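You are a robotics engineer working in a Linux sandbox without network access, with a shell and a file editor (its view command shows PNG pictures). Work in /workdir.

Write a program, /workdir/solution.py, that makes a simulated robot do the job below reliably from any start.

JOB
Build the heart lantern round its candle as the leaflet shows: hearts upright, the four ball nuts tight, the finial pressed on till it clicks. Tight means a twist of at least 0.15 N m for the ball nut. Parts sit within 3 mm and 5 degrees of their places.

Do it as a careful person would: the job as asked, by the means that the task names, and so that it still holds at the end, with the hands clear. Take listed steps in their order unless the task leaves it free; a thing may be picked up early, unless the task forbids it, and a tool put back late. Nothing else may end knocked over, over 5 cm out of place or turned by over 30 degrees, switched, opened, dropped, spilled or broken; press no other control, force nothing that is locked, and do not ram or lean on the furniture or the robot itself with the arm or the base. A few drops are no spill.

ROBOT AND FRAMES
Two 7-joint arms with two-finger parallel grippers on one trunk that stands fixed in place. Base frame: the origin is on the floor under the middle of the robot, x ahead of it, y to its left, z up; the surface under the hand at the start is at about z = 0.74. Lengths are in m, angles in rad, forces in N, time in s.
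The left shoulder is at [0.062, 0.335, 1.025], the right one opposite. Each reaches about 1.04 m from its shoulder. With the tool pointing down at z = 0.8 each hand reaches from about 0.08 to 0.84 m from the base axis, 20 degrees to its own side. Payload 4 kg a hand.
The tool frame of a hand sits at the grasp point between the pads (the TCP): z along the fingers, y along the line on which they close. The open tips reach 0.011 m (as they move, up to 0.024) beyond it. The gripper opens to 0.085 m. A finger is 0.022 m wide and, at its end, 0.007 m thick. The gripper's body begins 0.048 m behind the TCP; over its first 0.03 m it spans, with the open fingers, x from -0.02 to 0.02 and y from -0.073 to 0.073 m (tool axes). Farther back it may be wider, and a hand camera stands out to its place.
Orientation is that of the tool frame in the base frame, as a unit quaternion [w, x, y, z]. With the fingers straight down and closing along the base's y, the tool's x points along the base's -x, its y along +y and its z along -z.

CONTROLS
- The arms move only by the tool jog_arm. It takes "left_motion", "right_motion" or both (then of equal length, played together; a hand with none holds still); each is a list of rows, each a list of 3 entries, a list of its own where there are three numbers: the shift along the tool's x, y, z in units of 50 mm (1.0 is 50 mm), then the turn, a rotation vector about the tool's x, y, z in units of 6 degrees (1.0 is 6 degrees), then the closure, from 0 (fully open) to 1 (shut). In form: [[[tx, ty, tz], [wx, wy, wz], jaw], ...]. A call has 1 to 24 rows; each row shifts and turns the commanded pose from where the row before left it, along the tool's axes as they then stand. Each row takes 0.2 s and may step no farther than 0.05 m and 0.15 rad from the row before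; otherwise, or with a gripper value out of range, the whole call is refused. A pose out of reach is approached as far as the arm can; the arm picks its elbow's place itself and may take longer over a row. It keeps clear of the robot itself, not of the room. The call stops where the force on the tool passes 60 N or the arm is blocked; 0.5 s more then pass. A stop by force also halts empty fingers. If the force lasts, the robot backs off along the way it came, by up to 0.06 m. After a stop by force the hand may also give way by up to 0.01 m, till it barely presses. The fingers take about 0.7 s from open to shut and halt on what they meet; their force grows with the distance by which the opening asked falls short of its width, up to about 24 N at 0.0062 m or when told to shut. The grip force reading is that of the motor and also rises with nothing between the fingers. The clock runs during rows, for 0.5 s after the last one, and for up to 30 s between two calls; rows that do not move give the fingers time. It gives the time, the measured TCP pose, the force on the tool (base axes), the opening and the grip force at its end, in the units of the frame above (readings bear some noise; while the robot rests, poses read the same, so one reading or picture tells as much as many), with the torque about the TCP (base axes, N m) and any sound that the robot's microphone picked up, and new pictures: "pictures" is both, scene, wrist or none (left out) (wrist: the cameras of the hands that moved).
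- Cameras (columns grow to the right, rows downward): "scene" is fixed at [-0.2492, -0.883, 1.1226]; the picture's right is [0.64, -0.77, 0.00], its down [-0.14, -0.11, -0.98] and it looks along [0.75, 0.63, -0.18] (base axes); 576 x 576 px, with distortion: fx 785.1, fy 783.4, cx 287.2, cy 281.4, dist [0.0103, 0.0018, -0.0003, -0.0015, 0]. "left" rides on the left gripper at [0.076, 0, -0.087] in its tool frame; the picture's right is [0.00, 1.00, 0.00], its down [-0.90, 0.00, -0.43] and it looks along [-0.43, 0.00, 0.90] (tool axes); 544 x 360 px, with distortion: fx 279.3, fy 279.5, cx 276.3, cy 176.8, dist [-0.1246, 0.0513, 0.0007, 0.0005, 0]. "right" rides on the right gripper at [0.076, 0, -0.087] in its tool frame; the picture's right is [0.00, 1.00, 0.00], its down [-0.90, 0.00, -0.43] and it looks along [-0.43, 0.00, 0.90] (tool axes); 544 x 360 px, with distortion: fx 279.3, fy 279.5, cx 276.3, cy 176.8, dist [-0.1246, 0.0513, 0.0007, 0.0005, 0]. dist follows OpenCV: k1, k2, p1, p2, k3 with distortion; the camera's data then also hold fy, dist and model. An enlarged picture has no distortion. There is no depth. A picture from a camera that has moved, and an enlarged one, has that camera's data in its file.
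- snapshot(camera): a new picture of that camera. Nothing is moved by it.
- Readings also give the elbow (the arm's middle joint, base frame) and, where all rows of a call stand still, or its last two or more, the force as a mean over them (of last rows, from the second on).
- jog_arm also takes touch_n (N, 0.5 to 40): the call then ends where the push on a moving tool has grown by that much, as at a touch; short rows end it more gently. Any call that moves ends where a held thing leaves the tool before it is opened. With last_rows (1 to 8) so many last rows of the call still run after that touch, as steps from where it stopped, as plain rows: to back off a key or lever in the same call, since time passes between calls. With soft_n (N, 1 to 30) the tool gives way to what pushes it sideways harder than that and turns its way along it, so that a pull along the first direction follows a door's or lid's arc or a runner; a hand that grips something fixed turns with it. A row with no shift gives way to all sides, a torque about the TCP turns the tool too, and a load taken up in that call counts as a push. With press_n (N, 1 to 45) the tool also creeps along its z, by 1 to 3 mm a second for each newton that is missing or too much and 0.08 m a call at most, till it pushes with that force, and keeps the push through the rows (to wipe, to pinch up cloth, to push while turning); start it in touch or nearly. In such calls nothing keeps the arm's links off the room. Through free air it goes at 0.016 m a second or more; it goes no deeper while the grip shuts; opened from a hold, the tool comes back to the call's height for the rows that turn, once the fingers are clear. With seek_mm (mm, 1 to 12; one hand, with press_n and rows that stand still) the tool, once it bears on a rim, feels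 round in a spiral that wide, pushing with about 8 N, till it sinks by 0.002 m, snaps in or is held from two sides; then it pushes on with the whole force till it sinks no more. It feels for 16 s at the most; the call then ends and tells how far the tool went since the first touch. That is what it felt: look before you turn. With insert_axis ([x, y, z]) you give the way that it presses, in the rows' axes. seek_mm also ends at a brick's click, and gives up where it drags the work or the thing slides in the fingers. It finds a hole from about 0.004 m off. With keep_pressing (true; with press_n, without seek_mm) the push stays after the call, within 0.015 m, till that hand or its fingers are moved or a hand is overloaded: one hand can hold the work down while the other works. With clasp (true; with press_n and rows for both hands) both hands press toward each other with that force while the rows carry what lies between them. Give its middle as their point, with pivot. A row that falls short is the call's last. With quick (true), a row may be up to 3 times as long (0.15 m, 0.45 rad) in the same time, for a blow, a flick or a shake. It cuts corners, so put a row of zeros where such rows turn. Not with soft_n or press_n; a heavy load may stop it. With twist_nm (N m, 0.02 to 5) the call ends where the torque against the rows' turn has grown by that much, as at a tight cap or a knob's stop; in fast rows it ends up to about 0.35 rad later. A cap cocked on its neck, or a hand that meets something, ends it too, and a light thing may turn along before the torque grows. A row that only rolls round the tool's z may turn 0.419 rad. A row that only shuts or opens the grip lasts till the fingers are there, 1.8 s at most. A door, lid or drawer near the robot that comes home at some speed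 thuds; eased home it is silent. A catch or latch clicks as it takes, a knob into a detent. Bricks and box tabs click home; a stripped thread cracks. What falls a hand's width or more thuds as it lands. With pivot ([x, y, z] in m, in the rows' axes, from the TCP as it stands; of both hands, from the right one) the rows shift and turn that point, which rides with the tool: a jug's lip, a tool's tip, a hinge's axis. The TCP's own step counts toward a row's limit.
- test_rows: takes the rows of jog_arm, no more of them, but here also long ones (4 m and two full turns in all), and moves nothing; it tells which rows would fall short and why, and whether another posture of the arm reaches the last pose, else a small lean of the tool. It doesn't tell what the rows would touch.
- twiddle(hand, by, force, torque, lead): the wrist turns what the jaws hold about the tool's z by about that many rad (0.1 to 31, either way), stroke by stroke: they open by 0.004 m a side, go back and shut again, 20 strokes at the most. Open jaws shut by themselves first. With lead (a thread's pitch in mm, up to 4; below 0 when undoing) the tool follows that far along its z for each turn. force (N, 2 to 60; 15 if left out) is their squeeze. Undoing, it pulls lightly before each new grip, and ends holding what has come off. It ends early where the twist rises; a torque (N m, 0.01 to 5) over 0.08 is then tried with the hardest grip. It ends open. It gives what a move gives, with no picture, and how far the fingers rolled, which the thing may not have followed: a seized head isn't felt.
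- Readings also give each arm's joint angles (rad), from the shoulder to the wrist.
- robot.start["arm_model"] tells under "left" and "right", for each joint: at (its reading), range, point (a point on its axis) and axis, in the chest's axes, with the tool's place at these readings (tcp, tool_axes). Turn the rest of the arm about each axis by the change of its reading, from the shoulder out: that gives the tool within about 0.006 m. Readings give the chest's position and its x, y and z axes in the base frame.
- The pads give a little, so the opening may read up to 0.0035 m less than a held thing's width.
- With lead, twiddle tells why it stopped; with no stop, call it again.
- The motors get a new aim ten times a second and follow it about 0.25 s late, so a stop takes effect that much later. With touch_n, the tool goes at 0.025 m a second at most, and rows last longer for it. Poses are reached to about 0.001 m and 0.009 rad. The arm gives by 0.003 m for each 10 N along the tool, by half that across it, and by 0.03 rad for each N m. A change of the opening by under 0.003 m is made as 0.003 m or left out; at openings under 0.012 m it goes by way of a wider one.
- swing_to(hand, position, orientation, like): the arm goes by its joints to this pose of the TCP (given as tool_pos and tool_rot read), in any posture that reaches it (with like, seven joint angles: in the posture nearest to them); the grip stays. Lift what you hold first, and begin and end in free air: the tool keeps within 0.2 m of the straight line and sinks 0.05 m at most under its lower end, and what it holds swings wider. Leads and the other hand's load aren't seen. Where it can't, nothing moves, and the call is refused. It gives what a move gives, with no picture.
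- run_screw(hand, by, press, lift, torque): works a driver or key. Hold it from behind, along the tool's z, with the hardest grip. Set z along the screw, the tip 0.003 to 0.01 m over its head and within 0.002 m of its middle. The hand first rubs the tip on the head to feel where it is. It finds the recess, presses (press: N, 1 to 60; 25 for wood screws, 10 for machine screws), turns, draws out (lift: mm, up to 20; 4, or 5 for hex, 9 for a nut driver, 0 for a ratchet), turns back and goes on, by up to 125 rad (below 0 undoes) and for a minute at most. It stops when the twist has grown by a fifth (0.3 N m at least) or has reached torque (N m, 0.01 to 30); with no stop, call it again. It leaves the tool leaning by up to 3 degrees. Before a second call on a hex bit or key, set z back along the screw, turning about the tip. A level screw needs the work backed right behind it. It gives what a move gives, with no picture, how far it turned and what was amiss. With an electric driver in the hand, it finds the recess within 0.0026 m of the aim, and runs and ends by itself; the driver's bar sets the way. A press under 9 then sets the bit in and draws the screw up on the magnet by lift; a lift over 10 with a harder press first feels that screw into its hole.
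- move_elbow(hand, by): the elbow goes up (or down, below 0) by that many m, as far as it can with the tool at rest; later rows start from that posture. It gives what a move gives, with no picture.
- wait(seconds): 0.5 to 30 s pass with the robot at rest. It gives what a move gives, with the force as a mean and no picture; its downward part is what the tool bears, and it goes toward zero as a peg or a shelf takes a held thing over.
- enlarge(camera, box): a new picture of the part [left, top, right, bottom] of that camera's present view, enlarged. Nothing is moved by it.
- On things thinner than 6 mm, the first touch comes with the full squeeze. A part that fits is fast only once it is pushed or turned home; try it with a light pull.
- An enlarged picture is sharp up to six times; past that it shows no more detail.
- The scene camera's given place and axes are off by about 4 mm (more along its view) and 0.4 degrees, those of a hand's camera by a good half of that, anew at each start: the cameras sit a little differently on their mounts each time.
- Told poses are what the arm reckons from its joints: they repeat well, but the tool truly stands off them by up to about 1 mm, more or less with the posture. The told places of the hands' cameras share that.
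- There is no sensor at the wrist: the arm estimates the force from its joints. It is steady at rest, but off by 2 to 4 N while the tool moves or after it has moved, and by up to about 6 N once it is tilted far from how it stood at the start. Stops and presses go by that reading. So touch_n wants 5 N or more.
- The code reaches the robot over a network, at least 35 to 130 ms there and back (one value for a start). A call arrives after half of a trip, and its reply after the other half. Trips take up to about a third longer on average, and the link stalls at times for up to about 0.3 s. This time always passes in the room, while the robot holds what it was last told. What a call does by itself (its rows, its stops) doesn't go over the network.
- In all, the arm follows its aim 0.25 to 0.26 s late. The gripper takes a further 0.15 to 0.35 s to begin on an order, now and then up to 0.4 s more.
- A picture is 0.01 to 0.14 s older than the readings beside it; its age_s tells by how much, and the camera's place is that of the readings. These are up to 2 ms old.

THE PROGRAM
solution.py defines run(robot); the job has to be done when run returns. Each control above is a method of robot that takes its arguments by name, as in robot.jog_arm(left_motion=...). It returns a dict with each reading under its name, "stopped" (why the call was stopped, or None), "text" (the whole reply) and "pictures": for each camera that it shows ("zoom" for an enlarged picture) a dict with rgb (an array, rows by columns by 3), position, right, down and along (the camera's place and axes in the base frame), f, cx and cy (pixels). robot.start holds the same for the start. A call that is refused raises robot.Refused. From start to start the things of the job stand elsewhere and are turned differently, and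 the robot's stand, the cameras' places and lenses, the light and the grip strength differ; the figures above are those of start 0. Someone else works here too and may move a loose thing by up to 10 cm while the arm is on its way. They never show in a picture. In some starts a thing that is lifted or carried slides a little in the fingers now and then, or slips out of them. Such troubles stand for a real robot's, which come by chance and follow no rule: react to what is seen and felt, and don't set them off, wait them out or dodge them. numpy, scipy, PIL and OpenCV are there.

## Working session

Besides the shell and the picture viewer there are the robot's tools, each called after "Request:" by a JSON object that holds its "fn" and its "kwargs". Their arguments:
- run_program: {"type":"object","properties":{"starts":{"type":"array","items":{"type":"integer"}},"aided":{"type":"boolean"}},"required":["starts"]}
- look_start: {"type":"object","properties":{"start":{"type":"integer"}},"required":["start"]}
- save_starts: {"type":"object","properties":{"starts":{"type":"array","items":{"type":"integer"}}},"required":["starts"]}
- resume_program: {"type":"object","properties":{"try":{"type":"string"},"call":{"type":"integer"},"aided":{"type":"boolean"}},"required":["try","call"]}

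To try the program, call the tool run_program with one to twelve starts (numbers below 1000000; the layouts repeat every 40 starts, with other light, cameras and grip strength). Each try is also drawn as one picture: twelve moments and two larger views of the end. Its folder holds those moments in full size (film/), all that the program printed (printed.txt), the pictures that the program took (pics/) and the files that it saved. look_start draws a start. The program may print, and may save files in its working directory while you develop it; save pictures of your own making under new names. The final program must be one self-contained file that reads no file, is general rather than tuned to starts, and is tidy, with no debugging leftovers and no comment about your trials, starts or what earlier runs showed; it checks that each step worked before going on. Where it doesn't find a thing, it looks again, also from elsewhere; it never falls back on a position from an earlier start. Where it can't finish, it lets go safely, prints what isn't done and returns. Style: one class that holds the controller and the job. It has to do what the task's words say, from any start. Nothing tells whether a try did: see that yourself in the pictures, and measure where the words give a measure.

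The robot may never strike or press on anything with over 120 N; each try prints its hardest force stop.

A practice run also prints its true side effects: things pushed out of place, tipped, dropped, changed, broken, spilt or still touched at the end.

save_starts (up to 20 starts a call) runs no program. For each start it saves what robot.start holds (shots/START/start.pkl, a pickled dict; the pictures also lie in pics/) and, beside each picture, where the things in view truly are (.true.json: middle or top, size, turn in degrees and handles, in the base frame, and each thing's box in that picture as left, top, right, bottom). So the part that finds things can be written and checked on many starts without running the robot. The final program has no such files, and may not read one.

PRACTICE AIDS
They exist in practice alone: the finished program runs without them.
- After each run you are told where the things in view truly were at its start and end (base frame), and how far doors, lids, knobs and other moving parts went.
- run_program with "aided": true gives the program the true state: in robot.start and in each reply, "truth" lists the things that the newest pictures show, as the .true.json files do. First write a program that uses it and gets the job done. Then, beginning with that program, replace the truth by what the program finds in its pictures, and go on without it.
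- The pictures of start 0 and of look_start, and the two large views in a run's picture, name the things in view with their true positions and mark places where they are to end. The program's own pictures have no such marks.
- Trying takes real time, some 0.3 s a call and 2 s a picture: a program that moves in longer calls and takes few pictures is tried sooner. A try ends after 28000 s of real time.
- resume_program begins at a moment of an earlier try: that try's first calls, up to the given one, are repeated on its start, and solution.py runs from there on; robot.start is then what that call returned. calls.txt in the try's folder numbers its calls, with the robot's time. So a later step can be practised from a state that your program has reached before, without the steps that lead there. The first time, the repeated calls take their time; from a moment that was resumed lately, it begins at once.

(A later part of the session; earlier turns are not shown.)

```bash
cd /workdir && cat src/75_panel.py src/80_top.py src/90_run.py
```

```text
    # ------------------------------------------------------------ a fallen panel

    def rim_plan(self, panel):
        """The best way to take a fallen panel by its rim: (hand, hold), or None if no part of it stands free."""
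        options, body = [], self.body(RIM_OPENING)
        for (x, z), swing in product(RIM, ALL_ROUND - np.pi):
            if abs(x + 32 * np.sin(swing)) < 50.5 and abs(z - 64 + 32 * np.cos(swing)) < 64:
                continue
            for flip, lean, hand in product((0, np.pi), (0, 15 * DEG, 30 * DEG), HANDS):
                hold = rim_hold(x, z, swing, flip, np.copysign(lean, -panel.pose[2, 1]))
                pose = panel.pose @ hold
                if pose[2, 2] < -0.2 and all(self.reaches(hand, near) for near in (
                        pose, backed(pose, 0.05), raised(pose, 0.09))):
                    options.append((self.strain(hand, pose) + 0.3 * lean + 0.1 * abs(swing) + 0.2 * (hand == "right"),
                                    hand, hold))
        best = (np.inf, None)
        for cost, hand, hold in sorted(options, key=lambda option: option[0]):
            if cost < best[0]:
                room = self.clearance([backed(panel.pose @ hold, way) for way in (0, 0.025, 0.05)], body, [panel], 0.01)
                if room > 0.004 and cost + 50 * (0.01 - room) < best[0]:
                    best = (cost + 50 * (0.01 - room), (hand, hold))
        return best[1]

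    def way_to_edge(self, panel):
        """Poses in which a fallen panel slides round all that stands about, till it juts over the table's front edge.
        It turns away from tall things, where the open hand has room."""
        cell, middle, flat = 0.01, middle_of(panel.kind, panel.pose)[:3, 3], abs(panel.pose[2, 1]) > 0.995
        xs, ys = self.front + 0.016 + np.arange(-9, 55) * cell, middle[1] + span(0.55, cell)
        yaws = span(110 * DEG * flat, 10 * DEG)
        points, taken = lattice(xs, ys, TABLE + np.array([0.012, 0.034, 0.06])), 0
        for without, weight in (([panel], 0.3), ([panel, *self.all("nut", "finial")], 5)):
            room = np.min([distance(points, *obstacle) for obstacle in self.obstacles(without)[1:]], 0)
            room = room.reshape(len(xs), -1, 3)
            taken += weight * ((room < 0.002) + 0.05 * np.clip(1 - room / 0.02, 0, 1)).sum(-1)
        face, toll = (apply(panel.pose, skin(panel.kind)) - middle) / cell, []
        for yaw in yaws:
            shape = np.zeros((19, 19))
            cv2.fillConvexPoly(shape, cv2.convexHull(np.int32(np.rint(apply(frame(yaw=yaw), face)[:, 1::-1] + 9))), 1)
            toll.append(np.maximum(cv2.filter2D(taken, -1, shape)[9:], 0) + 0.01)
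        toll, moves = np.array(toll), lattice(*[(-1, 0, 1)] * 3)
        turning = 4 + 1.2 * np.maximum(10 - distance_transform_edt(room[..., 2] > 0.002)[9:], 0)
        lengths = np.hypot(moves[:, 1], moves[:, 2]).reshape(3, 3, 3)
        cost = np.full(toll.shape, 1e9)
        cost[:, 0, abs(ys) < 0.3] = toll[:, 0, abs(ys) < 0.3]
        for _ in range(90):
            slid, turned = (grey_erosion(cost, structure=-part, mode="nearest") for part in (lengths[:1], lengths))
            cost = np.minimum(cost, np.minimum(slid, turned + turning) + toll)
        cost, way = np.pad(cost, 1, constant_values=np.inf), []
        a, x, y = len(yaws) // 2, abs(xs[9:] - middle[0]).argmin(), len(ys) // 2
        for _ in range(12 if flat else 6):
            onward = (cost[a:a + 3, x:x + 3, y:y + 3] + lengths).ravel() + turning[x, y] * abs(moves[:, 0])
            a, x, y = moves[onward.argmin()] + (a, x, y)
            way.append(frame([xs[x + 9], ys[y], middle[2]], yaw=yaws[a]) @ frame(-middle) @ panel.pose)
        return way

    def press_plan(self, hand, panel, changes, width):
        """Where fingers so wide apart best press on a fallen panel, and through how many of the changes
        of its pose the hand then has room."""
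        face, body, options = middle_of(panel.kind, panel.pose), self.body(width), []
        places = lattice([0], [0], (-0.051, 0.051)) if width else lattice(span(0.025, 0.025), [0], span(0.025, 0.025))
        for point, yaw in product(apply(face, places), QUARTERS[1::2] if width else ALL_ROUND[::2]):
            pose = downward(point + tip_reach(width) * UP, yaw_of(face) + yaw)
            poses = [self.leaned(hand, raised(pose, 0.04))] + [
                self.leaned(hand, raised(change @ pose, 0.012)) for change in [np.eye(4), *changes]]
            rooms = np.array([self.clearance([pose], body, [panel], 0.012) for pose in poses])
            count = int(np.cumprod(rooms > 0.005).sum())
            strain = max(self.strain(hand, pose) for pose in (poses[1], poses[count - 1]))
            options.append((0.1 * count + 40 * rooms[:count].min(initial=0.012) * (count > 2) - 9 * (count < 3) - strain
                            - 5 * (apart(pose, face) + pose[2, 3]) + 3 * pose[0, 3], pose, count - 2))
        return max(options, key=lambda option: option[0])[1:]

    def drag(self, panel):
        """Presses on a fallen panel and slides it some way toward the table's front edge: with shut fingers
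        on its middle or, if it has to turn, with open fingers on two of its corners."""
        way = self.way_to_edge(panel)
        for thing in self.all("nut", "finial"):
            if min(distance(apply(thing.pose, skin(thing.kind)), pose, *PANEL).min() for pose in way) < 0.01:
                self.put_aside(thing)
        changes = [pose @ inverse(panel.pose) for pose in way]
        straight = int(np.cumprod([abs(yaw_of(change)) < DEG for change in changes]).sum())
        hand = self.free_hand(middle_of(panel.kind, panel.pose)[:2, 3])
        width, force = OPENING, 14
        pose, count = self.press_plan(hand, panel, changes, width)
        if count <= straight:
            width, force = 0, 8
            pose, count = self.press_plan(hand, panel, changes[:straight or 3], width)
        if count < 1:
            raise Stuck("there is no room to slide a fallen panel")
        self.jaw[hand] = 1 - width / OPENING
        self.travel(hand, raised(pose, 0.04))
        self.feel(hand, self.leaned(hand, raised(pose, -0.02)), 6)
        self.follow(hand, [self.aim[hand]], rest=3, press_n=force)
        path = [self.aim[hand]] + [self.leaned(hand, change @ self.aim[hand]) for change in changes[:count]]
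        self.follow(hand, [blend(a, b, part) for a, b in zip(path, path[1:]) for part in (0.5, 1)], press_n=force)
        self.move(hand, raised(self.aim[hand], 0.04))
        panel.pose = way[count - 1]
        self.recover(panel)
        if apart(*(middle_of(panel.kind, pose) for pose in (panel.pose, way[count - 1]))) > 0.02:
            self.recover(self.landmark())

    def lift_by_rim(self, panel):
        """Slides a fallen panel till part of its rim stands free, and lifts it by that."""
        for _ in range(12):
            if plan := self.rim_plan(panel):
                break
            self.drag(panel)
        else:
            raise Stuck("a fallen panel couldn't be got at")
        hand, hold = plan
        pose = panel.pose @ hold
        self.use(hand)
        self.jaw[hand] = 1 - RIM_OPENING / OPENING
        self.travel(hand, backed(pose, 0.05))
        if self.feel(hand, pose) > 0.005:
            self.move(hand, backed(pose, 0.05))
            panel.lost = True
            raise Trouble("the fingers didn't get round a fallen panel")
        self.set_jaw(hand, 0)
        panel.grip, self.held[hand] = inverse(settled(panel.kind, hold)), panel
        self.move(hand, raised(pose, 0.09), step=0.006)

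    def walk_round(self, hand):
        """Stands the held panel on an edge; the fingers open a little and slide on round its rim, toward its top."""
        panel = self.held[hand]
        hold = inverse(panel.grip)
        swing, flip = np.arctan2(-hold[0, 2], -hold[2, 2]), np.pi * (hold[1, 1] < 0)
        side, quarter = np.sign(swing), int(np.ceil(abs(swing) / (90 * DEG) - 0.56))
        x, z, swing, height = ((0, 91, 0, 64), (26, 104, 45, 50.5), (26, 24, 135, 64))[quarter]
        stance = frame(height * MM * UP, turn([0, -side * quarter * np.pi / 2, 0])) @ frame(-0.064 * UP)
        onward = rim_hold(side * x, z, side * swing * DEG, flip)
        goal = self.spreads(panel, stance, [hold], [onward], hand=hand)[0]
        self.carry(hand, raised(goal, 0.025))
        self.feel(hand, raised(goal, -0.015) @ hold, 5)
        self.set_jaw(hand, 0.016)
        self.move(hand, raised(goal @ hold, max((goal @ (onward - hold))[2, 3], 0)), step=0.006)
        self.move(hand, goal @ onward, step=0.008, rest=1)
        self.set_jaw(hand, 0)
        panel.grip = inverse(settled(panel.kind, inverse(goal) @ self.look(hand).tool))
        if quarter == 0:
            self.inspect(hand, slides=(0.5, 15, 2))
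        panel.pose = goal
        self.move(hand, raised(self.aim[hand], 0.03), step=0.01)

    # ------------------------------------------------------------ the nuts

    def round_views(self, nut):
        """Three tool poses round a nut from which the left hand sees it."""
        place = nut.pose[:3, 3] + 0.07 * UP
        way = place - self.shoulder["left"]
        return [downward(place, np.arctan2(way[1], way[0]) + np.pi + swing) for swing in (-2.1, 0, 2.1)]

    def find_hole(self, views, middles):
        """The direction in which a nut's hole faces, or None if none of the pictures shows it."""
        ways, sums, counts = ball(1000, 1500), 0, 0
        rings = np.array([[disc(radius, 9, count=8) @ align(UP, way).T for radius in (1.6, 5.2)] for way in ways])
        for view, middle in zip(views, middles):
            sight = view.eye[:3, 3] - middle
            facing = ways @ sight > 0.3 * np.linalg.norm(sight)
            pixels = self.project(view, middle + rings)
            red = map_coordinates(self.layers(view, "any")[0], pixels.T[::-1], order=1, mode="nearest").T
            sums += facing * (1 - red[:, 0].mean(1) / np.maximum(np.quantile(red[:, 1], 0.2, axis=1), 1))
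            counts += facing
        darkness = sums / np.maximum(counts, 1) + 0.03 * counts
        return ways[darkness.argmax()] if darkness.max() > 0.42 else None

    def examine(self, nut):
        """Looks at a nut from three sides and notes how it lies."""
        poses = self.round_views(nut)
        room = self.clearance(poses, self.body(0.04), [nut])
        if room < 0.02 or not all(self.reaches("left", pose) for pose in poses):
            self.put_aside(nut)
        self.use("left")
        self.jaw["left"], views, middles = 1 - 0.04 / OPENING, [], []
        for pose in self.round_views(nut):
            self.approach("left", pose)
            if not views:
                self.spot("left", nut, 0.028)
            views.append(self.spot("left", nut, 0.006))
            middles.append(nut.pose[:3, 3])
        hole, middle = self.find_hole(views, middles), np.mean(middles, 0)
        lie = STANCES["nut"] if hole is None else frame(yaw=np.arctan2(hole[1], hole[0])) @ tipped(np.arccos(-hole[2]))
        nut.pose = frame([*middle[:2], self.surface(middle)]) @ lie

    def stand_up(self, nut):
        """Brings a nut to stand on its flat. It falls onto it from under 35 degrees, and else rolls hole up."""
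        for _ in range(10):
            self.examine(nut)
            tilt = tilt_of(nut.pose)
            if tilt < DEG:
                return
            step = min(tilt, 102 * DEG) if tilt < 133 * DEG else tilt - 112 * DEG
            hold = (frame(rotation=turn([0, tilt, 0])) @ downward([0, 0, 0], np.pi, -0.56 * step)
                    @ frame([0.0009 * step, 0, 0.0037 - tip_reach(0.024)]))
            self.turn_over(nut, tipped(tilt), raised(tipped(tilt - step), 0.002), [hold])
        raise Stuck("a nut couldn't be stood on its flat")

    def twist(self, hand, by, torque):
        """Turns the nut between the fingers; gives how far, and whether the twist rose to the torque."""
        reply = self.call("twiddle", hand=hand, by=by, force=15, torque=torque, lead=1.0)
        self.aim[hand], self.jaw[hand] = self.tool(hand), 1 - self.width(hand) / OPENING
        return reply.get("fingers rolled", 0), "rose to the torque" in (reply["stopped"] or "")

    def find_stud(self, hand, seat):
        """Where the nut's middle has to go, from a close picture of its stud."""
        pose = raised(self.one("base").pose @ seat, -0.009)
        view = self.look_at(hand, apply(pose, OUTLINES["stud"][0][0][0]))
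        pose, share = self.fit([view], OUTLINES["stud"], pose, (2, 2, 0, 0, 0, 0), reach=0.003)
        if share < 0.45:
            raise Trouble("a stud isn't where it should be")
        return apply(pose, 0.009 * UP)

    def set_on_stud(self, hand, seat):
        """Sets the held nut on the end of its stud; gives the nut's pose once it is run down."""
        base, nut = self.one("base"), self.held[hand]
        goal = min((base.pose @ seat @ frame(yaw=yaw) for yaw in ALL_ROUND),
                   key=lambda goal: abs(self.posture(hand, goal @ inverse(nut.grip))[6] + 1.2))
        for _ in range(4):
            self.carry(hand, raised(goal, 0.033))
            self.spot(hand, self.landmark())
            goal[:3, 3] = self.find_stud(hand, seat)
            home = self.steer(hand, goal, self.line_up(hand, goal, 0.033), (0.018, 0.013, 0.01), 0.0005)
            self.feel(hand, raised(home, -0.003), 5)
            pose = self.inspect(hand)
            if apart(pose, goal) < 0.0025 and 0.002 < (pose - goal)[2, 3] < 0.01:
                return frame([*pose[:2, 3], goal[2, 3]])
            self.move(hand, raised(home, 0.02), step=0.005)
        raise Trouble("a nut couldn't be set on its stud")

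    def run_down(self, hand, nut, goal):
        """Turns a nut till it bears on the roof; the hand is set on it afresh between the spells of turning."""
        turned = 0
        for by in (6, 13, 13, 8, 4, 4, 4, 4):
            rolled, rose = self.twist(hand, by, 0.06)
            turned, self.held[hand] = turned + rolled, None
            if rose and turned > 25:
                return self.release(hand, 0.04)
            rest = max(0.0058 - turned * MM / (2 * np.pi), 0)
            if self.width(hand) < 0.02:
                self.release(hand, 0.04)
                nut.pose = raised(goal, rest)
                self.spot(hand, nut, 0.004)
            hold = pinch(0.009, 0.024, yaw_of(self.tool(hand)) + np.pi, 0)
            self.move(hand, raised(goal @ hold, rest / 2), step=0.006)
        self.release(hand, 0.04)
        raise Stuck("a nut didn't run down its stud")

    def fit_nut(self, corner):
        """Runs the nearest loose nut down the stud at a corner."""
        base, hand = self.one("base"), "left"
        nut = min((nut for nut in self.all("nut") if not nut.built), key=lambda nut: apart(nut.pose, base.pose))
        seat = frame([*np.array(CORNERS[corner]) * MM, 0.165])
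        self.stand_up(nut)
        self.stage(nut, STANCES["nut"], NUT_HOLDS, 0.33)
        self.take(hand, nut, [base.pose @ seat @ frame(yaw=yaw) for yaw in ALL_ROUND], NUT_HOLDS)
        self.run_down(hand, nut, self.set_on_stud(hand, seat))
        self.build_in(nut, seat)

    def tighten(self, corner):
        """Tightens a nut while the other hand holds the lantern by the opposite one."""
        nut, opposite = self.seated("nut", corner), self.seated("nut", corner - 2)
        hand = "left" if nut.pose[1, 3] > opposite.pose[1, 3] else "right"
        helper, outward = OTHER[hand], np.pi / 2 if hand == "left" else -np.pi / 2
        self.use(helper)
        self.grasp(helper, opposite, [opposite.pose], [pinch(0.009, 0.024, outward + swing, 25 * DEG)
                                                       for swing in (0, -0.3, 0.3)])
        self.grasp(hand, nut, [nut.pose], NUT_HOLDS)
        tight = any(self.twist(hand, 1.5, torque)[1] for torque in (0.22, 0.22, 0.19, 0.17))
        self.release(hand)
        self.release(helper)
        if not tight:
            raise Trouble("a nut didn't come tight")

    # ------------------------------------------------------------ the finial

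    def meeting(self, thing, holds):
        """A pose for a thing, low over the table, at which both hands have reach and room for their holds."""
        across = holds[1][:3, 2] - holds[0][:3, 2]
        level, options = align(across, [0, 1, 0]), []
        for y, z, roll, pitch in product(span(0.24, 0.06), (0.84, 0.88, 0.93, 1.0, 1.06), (-0.17, 0, 0.17), ALL_ROUND):
            pose = frame(rotation=turn([roll, 0, 0]) @ turn([0, pitch, 0]) @ level)
            pose[:3, 3] = [max(self.front + 0.13, 0.52), y, z] - apply(pose, holds[1][:3, 3])
            tools = [pose @ hold for hold in holds]
            if max(tool[2, 2] for tool in tools) < 0.1 and all(map(self.reaches, HANDS, tools)):
                options.append((2 * z + 0.2 * abs(roll) + sum(tool[2, 2] for tool in tools) / 4
                                + sum(map(self.strain, HANDS, tools)), pose))
        for _, pose in sorted(options, key=lambda option: option[0]):
            if (self.clearance([pose], skin(thing.kind), [thing]) > 0.02
                    and not any(self.cramp(thing, pose, hold) for hold in holds)):
                return pose
        raise Stuck(f"there is no room to hand over the {thing.kind}")

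    def hand_over(self, finial):
        """The left hand takes the finial by its lobes and offers its faces to the right hand."""
        giver = frame(rotation=STANCES["finial"][:3, :3].T) @ pinch(0.007, 0.035, -np.pi / 2, 0)
        taker = downward([0, 0, 0.006], np.pi)
        place = self.meeting(finial, (giver, taker))
        self.stage(finial, STANCES["finial"], [giver])
        self.take("left", finial, [place], [giver])
        self.carry("left", place)
        pose = self.inspect("left", more=[(FINIAL, "any", 0)]) @ frame([0, 0.001, 0]) @ taker
        self.jaw["right"] = 1 - 0.028 / OPENING
        self.travel("right", pose @ frame(-0.04 * UP))
        if self.feel("right", pose) > 0.003 or abs(self.set_jaw("right", 0) - 0.013) > 0.003:
            self.release("right", 0.028)
            raise Trouble("the finial couldn't be handed over")
        grip = inverse(self.tool("right")) @ self.tool("left") @ finial.grip
        self.release("left")
        finial.grip, self.held["right"] = frame(grip[:3, 3] * [1, 0, 1], taker[:3, :3].T), finial

    def fit_finial(self):
        """Sets the finial in the roof, its heart along the red panels, and presses till it clicks."""
        base, finial, hand = self.one("base"), self.one("finial"), "right"
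        if self.held[hand] is not finial:
            self.hand_over(finial)
        self.use(hand)
        seat = min((frame([0, 0, 0.211], yaw=yaw) for yaw in QUARTERS[1::2]),
                   key=lambda seat: self.strain(hand, base.pose @ seat @ inverse(finial.grip)))
        self.sounds = ""
        self.insert(hand, seat, 0.01, 6)
        for force in (18, 26, 32, 38, 45, 45):
            self.follow(hand, [self.aim[hand]], rest=9, press_n=force)
            if clicked := "snap" in self.sounds or "click" in self.sounds:
                break
        self.move(hand, raised(self.aim[hand], 0.002))
        self.release(hand, 0.03)
        if not clicked:
            raise Stuck("the finial didn't click")

    # ------------------------------------------------------------ the whole job

    def steps(self):
        """The leaflet's steps that are still to do, in their order: name, method and arguments."""
        steps = [("finding the parts", self.survey), ("the base", self.place_base), ("the cup", self.fit_cup),
                 ("the candle", self.fit_candle),
                 *((f"post {k + 1}", self.fit_post, k) for k in range(4)),
                 *((f"red panel {k + 1}", self.fit_panel, "red", 2 * k + 1) for k in range(2)),
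                 *((f"pink panel {k + 1}", self.fit_panel, "pink", 2 * k) for k in range(2)),
                 ("the roof", self.fit_roof),
                 *((f"nut {k + 1}", self.fit_nut, k) for k in range(4)),
                 *((f"tightening nut {k + 1}", self.tighten, k) for k in range(4)),
                 ("the finial", self.fit_finial)]
        return [step for step in steps if step[0] not in self.done]

    def advance(self):
        self.step, method, *arguments = self.steps()[0]
        if not any(thing.built == self.step for thing in self.things):
            method(*arguments)
        self.done.append(self.step)

    def regroup(self):
        """After trouble: lets go of what is built in, puts small things back and finds what was lost."""
        for hand, thing in self.held.items():
            if thing and (thing.built or thing.kind == "base"):
                self.release(hand)
            elif thing and (thing.kind in ("cup", "candle", "nut") or (hand, thing.kind) == ("left", "finial")
                            or thing.kind == "post" and fallen("post", thing.pose)):
                self.set_down(hand, thing.pose)
        for thing in self.things:
            if thing.lost:
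                self.recover(thing)

    def attempt(self, action):
        """Does something, afresh after each trouble; gives the last trouble if it can't be done."""
        patience, trouble = 6, None
        while patience > 0:
            try:
                if trouble:
                    self.regroup()
                return action()
            except Stuck as error:
                return error
            except (Trouble, self.robot.Refused) as error:
                patience, trouble = patience - (0.25 if isinstance(error, Slip) else 1), error
        return trouble

    def withdraw(self):
        """Puts down what the hands still hold and takes them clear."""
        for hand, thing in self.held.items():
            if thing and thing.built:
                self.release(hand)
            elif thing and self.reaches(hand, thing.pose @ inverse(thing.grip)):
                self.set_down(hand, thing.pose)
            elif thing:
                pose = frame(rotation=(self.aim[hand] @ thing.grip)[:3, :3])
                foot = apply(pose, skin(thing.kind))[:, 2].min()
                self.set_down(hand, next(self.free_places(thing, hand)) @ raised(pose, -foot))
        for hand in HANDS:
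            self.park(hand)

    def build(self):
        while self.steps():
            if trouble := self.attempt(self.advance):
                print(f"Stopped because {trouble}. Not done: {', '.join(name for name, *_ in self.steps())}.")
                break
        else:
            print("The lantern is built.")
        self.attempt(self.withdraw)


def run(robot):
    LanternBuilder(robot).build()
```

```bash
cd /workdir && cat dev.py x_w.py x_r.py x_g.py x_c.py build.py ed.py ck.py mock.py
```

```text
import pickle, time, os, sys, traceback
np.set_printoptions(suppress=True, linewidth=200)
def brief(T): return f"({T[0,3]*1e3:.1f},{T[1,3]*1e3:.1f},{T[2,3]*1e3:.1f}) y{np.degrees(yaw_of(T)):.1f} t{np.degrees(min(tilt_of(T),np.pi-tilt_of(T))):.1f}"
class Dev(LanternBuilder):
    ncall=0; nfit=0; npic=0; verbose=True; draw=True; maxtr=14; maxt=2500
    def __init__(s,robot,resume=None):
        s.t0=time.time(); Dev.me=s
        if resume:
            s.__dict__.update(pickle.load(open('/workdir/runs/%s/ckpt_%s.pkl'%tuple(resume.split('/')),'rb'))); s.robot=robot
            robot.start['pictures']=s.pics0; s.t0=time.time(); s.npic=0; s.__dict__.setdefault('bias',{h:np.zeros(3) for h in HANDS})
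            s.wall=s.fixtures[1][0][1,3]; s.chest=frame(s.reading['chest position'],np.array(s.reading['chest axes']).T); s.__dict__.setdefault('seen',dict(s.aim)); s.__dict__.setdefault('shunned',[]); s.__dict__.setdefault('sounds',''); s.ntr=0
            for t in s.things:
                if not hasattr(t,'on'): t.on=s.one('base') if t.built else None
                if not hasattr(t,'lost'): t.lost=False; t.built|=t.kind=='base' and hasattr(s,'site')
        else:
            LanternBuilder.__init__(s,robot); s.pics0=robot.start['pictures']
            s.tag='%d'%(abs(hash(tuple(robot.start['right_tool_pos'])))%1000)
    def save(s,name,quiet=False):
        d={k:v for k,v in s.__dict__.items() if k!='robot'}
        pickle.dump(d,open(f'ckpt_{name}.pkl','wb')); line=f'== CKPT {name} call {s.ncall} t {s.reading["t"]} real {time.time()-s.t0:.0f}'
        s.log(line,not quiet)
    def log(s,line,loud=True):
        open('log.txt','a').write(line+'\n')
        if loud: print(line)
    def call(s,control,**a):
        try: r=LanternBuilder.call(s,control,**a)
        except s.robot.Refused as e: s.log(f'  REFUSED {control} {str(e)[:200]}'); raise
        s.ncall+=1
        if control in('snapshot','enlarge'): s.npic+=1; return r
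        h=a.get('hand') or ('left' if 'left_motion' in a else 'right')
        ex={k:v for k,v in r.items() if k not in('text','pictures','t','stopped','truth') and not k.startswith(('left_','right_','chest','stopped')) and 'joints allow' not in k and not k.startswith(('hardest press','stops so far'))}
        opt={k:(round(v,3) if isinstance(v,float) else v) for k,v in a.items() if not k.endswith('motion') and k not in('hand','insert_axis','pivot','position','orientation','like')}
        ex={k:v for k,v in ex.items() if not(control=='move_elbow' and 'out of reach' in k)}
        loud=s.verbose is True or ex or (r['stopped'] and 'as much as was asked' not in r['stopped']) or (s.verbose and 'touch_n' in a and s.held[h])
        if control=='twiddle' and not s.verbose: loud=False
        s.log(' '.join(map(str,[f"  #{s.ncall} t{r['t']:.0f} {h[0]} {'' if control=='jog_arm' else control}",brief(s.tool(h)),'F',r[h+'_contact_force'],'Mz',r[h+'_wrist_torque'][2],'w%.1f'%(r[h+'_grip_width']*1e3),'q%.1f,%.1f'%tuple(r[h+'_joint angles'][2::4]),'E%.0f'%(1e3*(s.wall-r['left_elbow'][1])) if h=='left' and s.wall-r['left_elbow'][1]<.11 else '',opt or '',(r['stopped'] or '').replace('stopped in row','STOP').replace('the force on the tool changed by as much as was asked','touch').split('; the commanded')[0].replace(' (left hand)','').replace(' (right hand)','')[:200],ex or ''])),loud)
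        return r
    def view_of(s,hand,picture):
        v=LanternBuilder.view_of(s,hand,picture); v.n=s.ncall; v.npic=s.npic; return v
    def fit(s,views,outlines,pose,play,pivot=None,reach=0.004,covers=(),**k):
        out=LanternBuilder.fit(s,views,outlines,pose,play,pivot,reach,covers,**k); s.nfit+=1
        bare=[{k:x for k,x in vars(v).items() if k not in('rgb','layers')} for v in views]
        with open('fits.pkl','ab') as f: pickle.dump(dict(n=s.nfit,views=bare,outlines=outlines,pose=pose,play=play,pivot=pivot,reach=reach,covers=covers,out=out),f)
        who=sys._getframe(1).f_code.co_name.replace('<genexpr>','sight')
        d=inverse(frame(pose[:3,3]))@out[0]
        s.log(f'  fit{s.nfit} {who} #{s.ncall} {brief(out[0])} d {np.round(d[:3,3]*1e3,1)} q{out[1]:.2f}',s.verbose or out[1]<0.5)
        if s.draw:
            ims=[]
            for v in views[-2:]:
                im=cv2.resize(v.rgb[:,:,::-1].astype(np.uint8),None,fx=1.5,fy=1.5,interpolation=cv2.INTER_CUBIC)
                rows=s.edges(v,outlines,out[0],0.001,covers)
                for P,r in zip(s.project(v,apply(out[0],rows[:,:3])),rows):
                    ok=r[8]>5 and abs((P-r[5:7])@r[3:5])*r[7]<max(.0005,.8*r[7])
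                    cv2.circle(im,tuple(np.int32(((P+.5)*1.5-.5)*16)),12,(0,255,0) if ok else (255,0,255),-1,cv2.LINE_AA,4)
                ims.append(im[:536])
            cv2.imwrite(f'fit{s.nfit:03d}_{who}.jpg',np.hstack(ims),[1,88])
        return out
    def recover(s,thing):
        a=thing.pose; n=s.ncall; LanternBuilder.recover(s,thing); s.log(f'  RECOVERED {thing.kind} #{n}-{s.ncall} {brief(a)} -> {brief(thing.pose)}')
    def locate(s,views,kind,*a):
        out=LanternBuilder.locate(s,views,kind,*a); s.log(f'  locate {kind} {out[0]:.2f} {brief(out[1])}',s.verbose and len(views)>1); return out
    def regroup(s):
        s.ntr=getattr(s,'ntr',0)+1
        if s.ntr>s.maxtr or s.reading['t']>s.maxt: raise Stuck('dev cap')
        s.call('snapshot',camera='scene'); s.npic+=0; s.save(f'trouble{s.ntr}',quiet=True); LanternBuilder.regroup(s)
    goal=None
    def enter_grooves(s,hand,goal):
        s.goal=goal; s.log(f'  GROOVES {brief(goal)} vs base {np.round((inverse(s.one("base").pose@s.held[hand].seat)@goal)[:2,3]*1e3,2)} {np.degrees(yaw_of(inverse(s.one("base").pose@s.held[hand].seat)@goal)):.2f}',False)
        try: out=LanternBuilder.enter_grooves(s,hand,goal)
        finally: s.goal=None
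        if out is None: s.log(f'  CAUGHT #{s.ncall}'); s.scene(goal[:3,3]+.1*UP,.12)
        return out
    def look(s,hand):
        v=LanternBuilder.look(s,hand)
        if s.goal is not None:
            d=inverse(s.goal)@v.tool@s.held[hand].grip; s.log(f'  MISS {np.round(d[:3,3]*1e3,2)} rot {np.round(np.degrees(turn_of(d)),2)}',False)
        return v
    def sight(s,hand,*a,**k):
        g=s.held[hand].grip; out=LanternBuilder.sight(s,hand,*a,**k); d=gap(g,out[0])
        s.log(f'  SIGHT #{s.ncall} {s.held[hand].kind} {np.round((out[0]-g)[:3,3]*1e3,1)} {np.degrees(d[1]):.1f}deg q{out[1]:.2f}',d[0]>.005)
        return out
    def examine(s,nut):
        LanternBuilder.examine(s,nut); s.log(f'  EXAMINE #{s.ncall} {brief(nut.pose)} tilt {np.degrees(tilt_of(nut.pose)):.0f}',tilt_of(nut.pose)>.1)
    def scene(s,point,half):
        v=LanternBuilder.view_of(s,'left',s.pics0['scene']); u=s.project(v,np.array(point),v.told); r=half*v.focus[0]/apply(inverse(v.told),point)[2]
        return s.call('enlarge',camera='scene',box=[int(np.clip(x,0,576)) for x in(u[0]-r,u[1]-r,u[0]+r,u[1]+r)])
    def truth(s,name,r=None): return [t for t in (r or s.reading).get('truth',[]) if t['name'].endswith(name)]
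def _init(e,*a):
    Exception.__init__(e,*a); s=Dev.me; s.log(f'  TROUBLE #{s.ncall} {a[0]} | '+'>'.join([f.name for f in traceback.extract_stack()][:-1][-5:]))
Trouble.__init__=_init
NAMES=[x[0] for x in LanternBuilder.steps(SimpleNamespace(done=[],**dict.fromkeys('survey place_base fit_cup fit_candle fit_post fit_panel fit_roof fit_nut tighten fit_finial'.split())))]
def stretch(s,first,last):
    s.done=NAMES[:NAMES.index(first)]
    while last not in s.done:
        if s.attempt(s.advance):
            print('GAVE UP in',s.step); s.call('snapshot',camera='scene'); s.look('left'); s.look('right'); s.save('trouble'); return False
        s.save(s.step.replace(' ','_'),quiet=True)
    return True
def layout(s):
    p=np.r_[s.front,s.one('panel rack').pose[:2,3],s.one('post rack').pose[:2,3]]
    return int(np.argmin([np.linalg.norm(p-q) for q in np.load('/workdir/racks.npy')]))
def lay(s,hand,t,place,lean,height=0.004):
    """dev only: leans a thing over and lets it fall"""
    goal=s.take(hand,t,[place@frame(yaw=y) for y in ((0,np.pi) if t.kind in PANELS else QUARTERS)])
    s.carry(hand,raised(goal,.02)); s.move(hand,frame(goal[:3,3]+height*UP,turn(np.array(lean)*DEG)@goal[:3,:3])@inverse(t.grip),step=.01)
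    t.pose=s.aim[hand]@t.grip; s.release(hand,.05); t.lost=True; s.park(hand); s.call('snapshot',camera='scene')
def true(s,name):
    return [(np.round(np.array(t['centre'])*1e3,1).tolist(),t['yaw'],t.get('tilt')) for t in s.reading.get('truth',[]) if name in t['name']]
def mid(t): return brief(middle_of(t.kind,t.pose))
class Dropper(Dev):
    """dev only: lets a panel go on its way, to practise the recovery"""
    part=None
    def find_grooves(s,hand,side,seat):
        if s.part is not None:
            t=s.held[hand]; goal=s.one('base').pose@seat@frame([0,0,.182])@inverse(t.grip)
            over,across=s.route(hand,s.aim[hand],goal,s.body(.004,t)); n=max(1,round(s.part*len(across))); s.part=None
            s.move(hand,s.leaned(hand,over[0])); s.follow(hand,across[:n-1] or across[:1]); s.jaw[hand]=.6; s.follow(hand,across[n-1:n+1],rest=2)
            t.pose,t.lost,s.held[hand]=s.aim[hand]@t.grip,True,None; raise Trouble('dropped on purpose at '+brief(t.pose))
        return Dev.find_grooves(s,hand,side,seat)
def _recover(s,thing):
    a=thing.pose; n=s.ncall; LanternBuilder.recover(s,thing); f=(lambda p:brief(middle_of(thing.kind,p))) if thing.kind in LYING else brief
    s.log(f'  RECOVERED {thing.kind} #{n}-{s.ncall} {f(a)} -> {f(thing.pose)}')
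    if thing.kind in PANELS: s.scene(middle_of(thing.kind,thing.pose)[:3,3],.16); s.save(f'found{s.ncall}',quiet=True)
Dev.recover=_recover
def _rim(s,p):
    r=LanternBuilder.rim_plan(s,p)
    if r: T=p.pose@r[1]; s.log(f'  RIM #{s.ncall} {r[0]} tips {np.round(apply(r[1],.0244*UP)[::2]*1e3)} head {np.degrees(np.arctan2(T[1,2],T[0,2])):.0f} down {-np.degrees(np.arcsin(T[2,2])):.0f} lean {np.degrees(np.arcsin(abs(r[1][1,2]))):.0f}')
    return r
Dev.rim_plan=_rim
def _jaw(s,hand,w):
    out=LanternBuilder.set_jaw(s,hand,w)
    if sys._getframe(1).f_code.co_name in('lift_by_rim','walk_round'): s.scene(s.aim[hand][:3,3],.14); s.look(hand)
    return out
Dev.set_jaw=_jaw
def _walk(s,hand):
    p=s.held[hand]; s.scene(s.aim[hand][:3,3],.16); LanternBuilder.walk_round(s,hand); s.log(f'  STOOD #{s.ncall} {mid(p)} hold {np.round(inverse(p.grip)[:3,3]*1e3,1)}')
Dev.walk_round=_walk
class Watch(Dev):
    watch=False; last=None
    def call(s,control,**a):
        r=Dev.call(s,control,**a)
        if control=='swing_to': s.log(f"    SWING like {np.round(a['like'],2)} got {r['left_joint angles']} elbow {r['left_elbow']} wall {s.wall:.3f}",False)
        if s.watch and control=='jog_arm' and s.step.startswith('red panel'):
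            t=s.robot.snapshot(camera='scene'); s.npic+=1; s.ncall+=1
            now=sorted(tuple(np.round(np.array(x['centre'])*1e3).tolist()) for x in t.get('truth',[]) if 'corner post' in x['name'])
            if now!=s.last: s.log(f'    POSTS #{s.ncall} {now}',False)
            s.last=now
        return r
def run(robot):
    s=Watch(robot); s.verbose=False; s.maxt=700; s.maxtr=3
    y=[x['centre'] for x in robot.start['truth'] if 'lantern base' in x['name']][0]
    s.watch=y[1]>0.05
    if stretch(s,'finding the parts','red panel 2' if s.watch else 'the cup'): print('DONE')
    s.attempt(s.withdraw); s.save('end')
def run(robot):
    s=Dev(robot,resume='041_start212/trouble2'); s.verbose=False; s.maxt=3500
    print(s.attempt(lambda: LanternBuilder.regroup(s)))
    if stretch(s,'post 4','post 4'): print('DONE')
    s.attempt(s.withdraw); s.save('end')
PARTS={1:(.5,.2,.7),2:(.7,.4,.1),3:(.3,.6,.9),4:(.6,.8,.3),5:(.8,.5,.2),8:(.4,.7,.55),10:(.65,.1,.45),12:(.9,.6,.35),14:(.15,.5,.75),19:(.55,.3,.85)}
def run(robot):
    s=Dropper(robot); s.verbose=False; s.maxt=2500; s.maxtr=9
    if not stretch(s,'finding the parts','the base'): return
    k=layout(s); print('layout',k)
    if k not in PARTS:
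        t=s.all('post')[0]; lay(s,'left',t,next(s.free_places(t,'left')),(25,0,0) if k==6 else (0,-25,0)); s.regroup()
    if not stretch(s,'post 1','post 4'): return
    if k in PARTS:
        for part,name in zip(PARTS[k],('red panel 1','pink panel 1','pink panel 2')):
            if time.time()-s.t0>2100: break
            s.part=part
            if not stretch(s,name,name): break
    else:
        stretch(s,'the roof','nut 1')
    s.save('end')
def run(robot):
    s=Dev(robot); s.verbose=False; s.maxt=3500
    if stretch(s,'finding the parts','the finial'): print('DONE')
    s.attempt(s.withdraw); s.save('end')
import glob,sys
src=''.join(open(f).read() for f in sorted(glob.glob('/workdir/src/*.py')))
open('/workdir/lantern.py','w').write(src)
if len(sys.argv)>1:
    src+='\n\n'+open('/workdir/dev.py').read()+'\n\n'+open(sys.argv[1]).read()
open('/workdir/solution.py','w').write(src)
compile(src,'solution.py','exec')
import re
def sub(f,a,b,n=1):
    s=open(f).read(); assert s.count(a)>=1,(f,a)
    if n==1: assert s.count(a)==1,(f,a,s.count(a))
    open(f,'w').write(s.replace(a,b))
def between(f,a,b,new):
    s=open(f).read(); i=s.index(a); j=s.index(b,i) if b else len(s); open(f,'w').write(s[:i]+new+s[j:])
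P="/workdir/src/75_panel.py"
H,K,M,V,F,G,J,T,R=['/workdir/src/%s.py'%n for n in '10_head 20_kit 30_motion 40_vision 50_find 60_handle 70_job 80_top 90_run'.split()]
import pickle
from lantern import *
np.set_printoptions(suppress=True,precision=3,linewidth=200)
def load(name):
    s=LanternBuilder.__new__(LanternBuilder); s.__dict__.update(pickle.load(open('/workdir/runs/%s/ckpt_%s.pkl'%tuple(name.split('/')),'rb')))
    s.chest=frame(s.reading["chest position"],np.array(s.reading["chest axes"]).T)
    s.wall=s.fixtures[1][0][1,3]
    s.__dict__.setdefault("shunned",[]); s.__dict__.setdefault("sounds","")
    for t in s.things:
        t.__dict__.setdefault("lost",False)
        if not hasattr(t,'on'): t.on=s.one('base') if t.built else None
    return s
import pickle,sys,traceback
from lantern import *
import ck
def brief(T): return f"({T[0,3]*1e3:.0f},{T[1,3]*1e3:.0f},{T[2,3]*1e3:.0f}) y{np.degrees(yaw_of(T)):.0f} t{np.degrees(min(tilt_of(T),np.pi-tilt_of(T))):.0f}"
class Mock(LanternBuilder):
    loud=False; want=0
    def __init__(s,name):
        s.__dict__.update(ck.load(name).__dict__); s.robot=SimpleNamespace(Refused=KeyError); s.bias={h:np.zeros(3) for h in HANDS}; s.seen=dict(s.aim); s.P=dict(s.aim); s.rows=0; s.step='x'; s.done=[]; s.notes=[]
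        for h in HANDS: s.sync(h)
    def sync(s,h):
        P=s.P[h]; s.reading[h+'_tool_pos']=P[:3,3].copy(); x,y,z,w=Rotation.from_matrix(P[:3,:3]).as_quat(); s.reading[h+'_tool_rot']=[w,x,y,z]
        s.reading[h+'_joint angles']=s.posture(h,P); s.reading[h+'_elbow']=s.shoulder[h]+.4*UP
    def call(s,control,**a):
        r={'stopped':None,'heard':'snap' if 'press_n' in a else None}
        s.sounds+=r['heard'] or ''
        if control=='twiddle': r.update({'stopped':'rose to the torque','fingers rolled':a['by']}); s.reading[a['hand']+'_grip_width']=.032
        for h in HANDS:
            for t,w,j in a.get(h+'_motion',[]):
                s.P[h]=s.P[h]@frame(np.array(t)*.05,turn(np.array(w)*6*DEG)); s.rows+=1
                q=s.posture(h,s.P[h])
                if s.slack(h,s.P[h])<-.006 or abs(q[5])<.15 or abs(q[4])>2.4 or abs(q[5])>2.08 or abs(q[3])>2.5 or abs(q[6])>2.95: print('   !!reach',h,brief(s.P[h]),q.round(2),round(s.slack(h,s.P[h]),3),[f.name for f in traceback.extract_stack()][-6:-2])
                s.reading[h+'_grip_width']=(1-j)*OPENING if j<1 else (girth(s.held[h].kind,inverse(s.held[h].grip)) if s.held[h] else s.want)
            s.sync(h)
            if s.loud and h+'_motion' in a: print('  ',h[0],brief(s.P[h]),s.posture(h,s.P[h]).round(1))
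        return r
    def feel(s,hand,goal,force=8):
        t=s.held[hand]; who=sys._getframe(1).f_code.co_name
        if who=='set_on_stud': goal=raised(goal,.008)
        if who=='insert': goal=raised(goal,.006)
        if who=='walk_round': goal=raised(goal,.015)
        if who=='drag': goal=raised(goal,.022)
        if who=='fit_panel': goal=raised(goal,.009)
        if who=='lift_by_rim': s.want=.01
        if who=='hand_over': s.want=.013
        s.move(hand,goal); return 0
    def plan(s,hand,thing,goals,holds=None):
        out=LanternBuilder.plan(s,hand,thing,goals,holds)
        if out[1] is not None: s.want=girth(thing.kind,out[1])-.001
        return out
    def spot(s,*a): pass
    def put_aside(s,t): s.notes.append('aside '+t.kind); LanternBuilder.put_aside(s,t)
    def meeting(s,t,h):
        p=LanternBuilder.meeting(s,t,h); print("   meet",*[brief(p@x) for x in h]); return p
    def turn_over(s,t,a,b,h):
        p=t.pose; s.picks=[]; LanternBuilder.turn_over(s,t,a,b,h); print('   turn',t.kind,round(np.degrees(tilt_of(a))),brief(p),'|',' > '.join(s.picks))
    def set_jaw(s,h,w):
        getattr(s,'picks',[]).append(f'{brief(s.aim[h])} s{s.strain(h,s.aim[h]):.2f}'); return LanternBuilder.set_jaw(s,h,w)
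    def look(s,hand): return SimpleNamespace(tool=s.P[hand])
    def sight(s,hand,*a,**k): s.seen[hand]=s.P[hand]; return s.held[hand].grip,1
    def find_stud(s,hand,seat): return (s.one('base').pose@seat)[:3,3]
    def examine(s,nut):
        if not all(s.reaches('left',p) for p in s.round_views(nut)) or s.clearance(s.round_views(nut),s.body(.04),[nut])<.02: s.put_aside(nut); print('   aside')
        s.use('left')
        for p in s.round_views(nut): s.approach('left',p)
        if not hasattr(nut,'ex'):
            nut.ex=1
            if s.tilts: t=s.tilts.pop(); nut.pose=frame([*nut.pose[:2,3],s.surface(nut.pose[:3,3])],yaw=np.random.rand()*6)@tipped(t*DEG)
if __name__=='__main__':
    for name in sys.argv[1:]:
        s=Mock(name); s.tilts=[120,130,160]; print(name)
        for nm,step,*a in s.steps()[13:]:
            try: step(*a)
            except Trouble as e: print('  ',nm,e); break
        else: s.withdraw(); print('  ok',s.rows)
```

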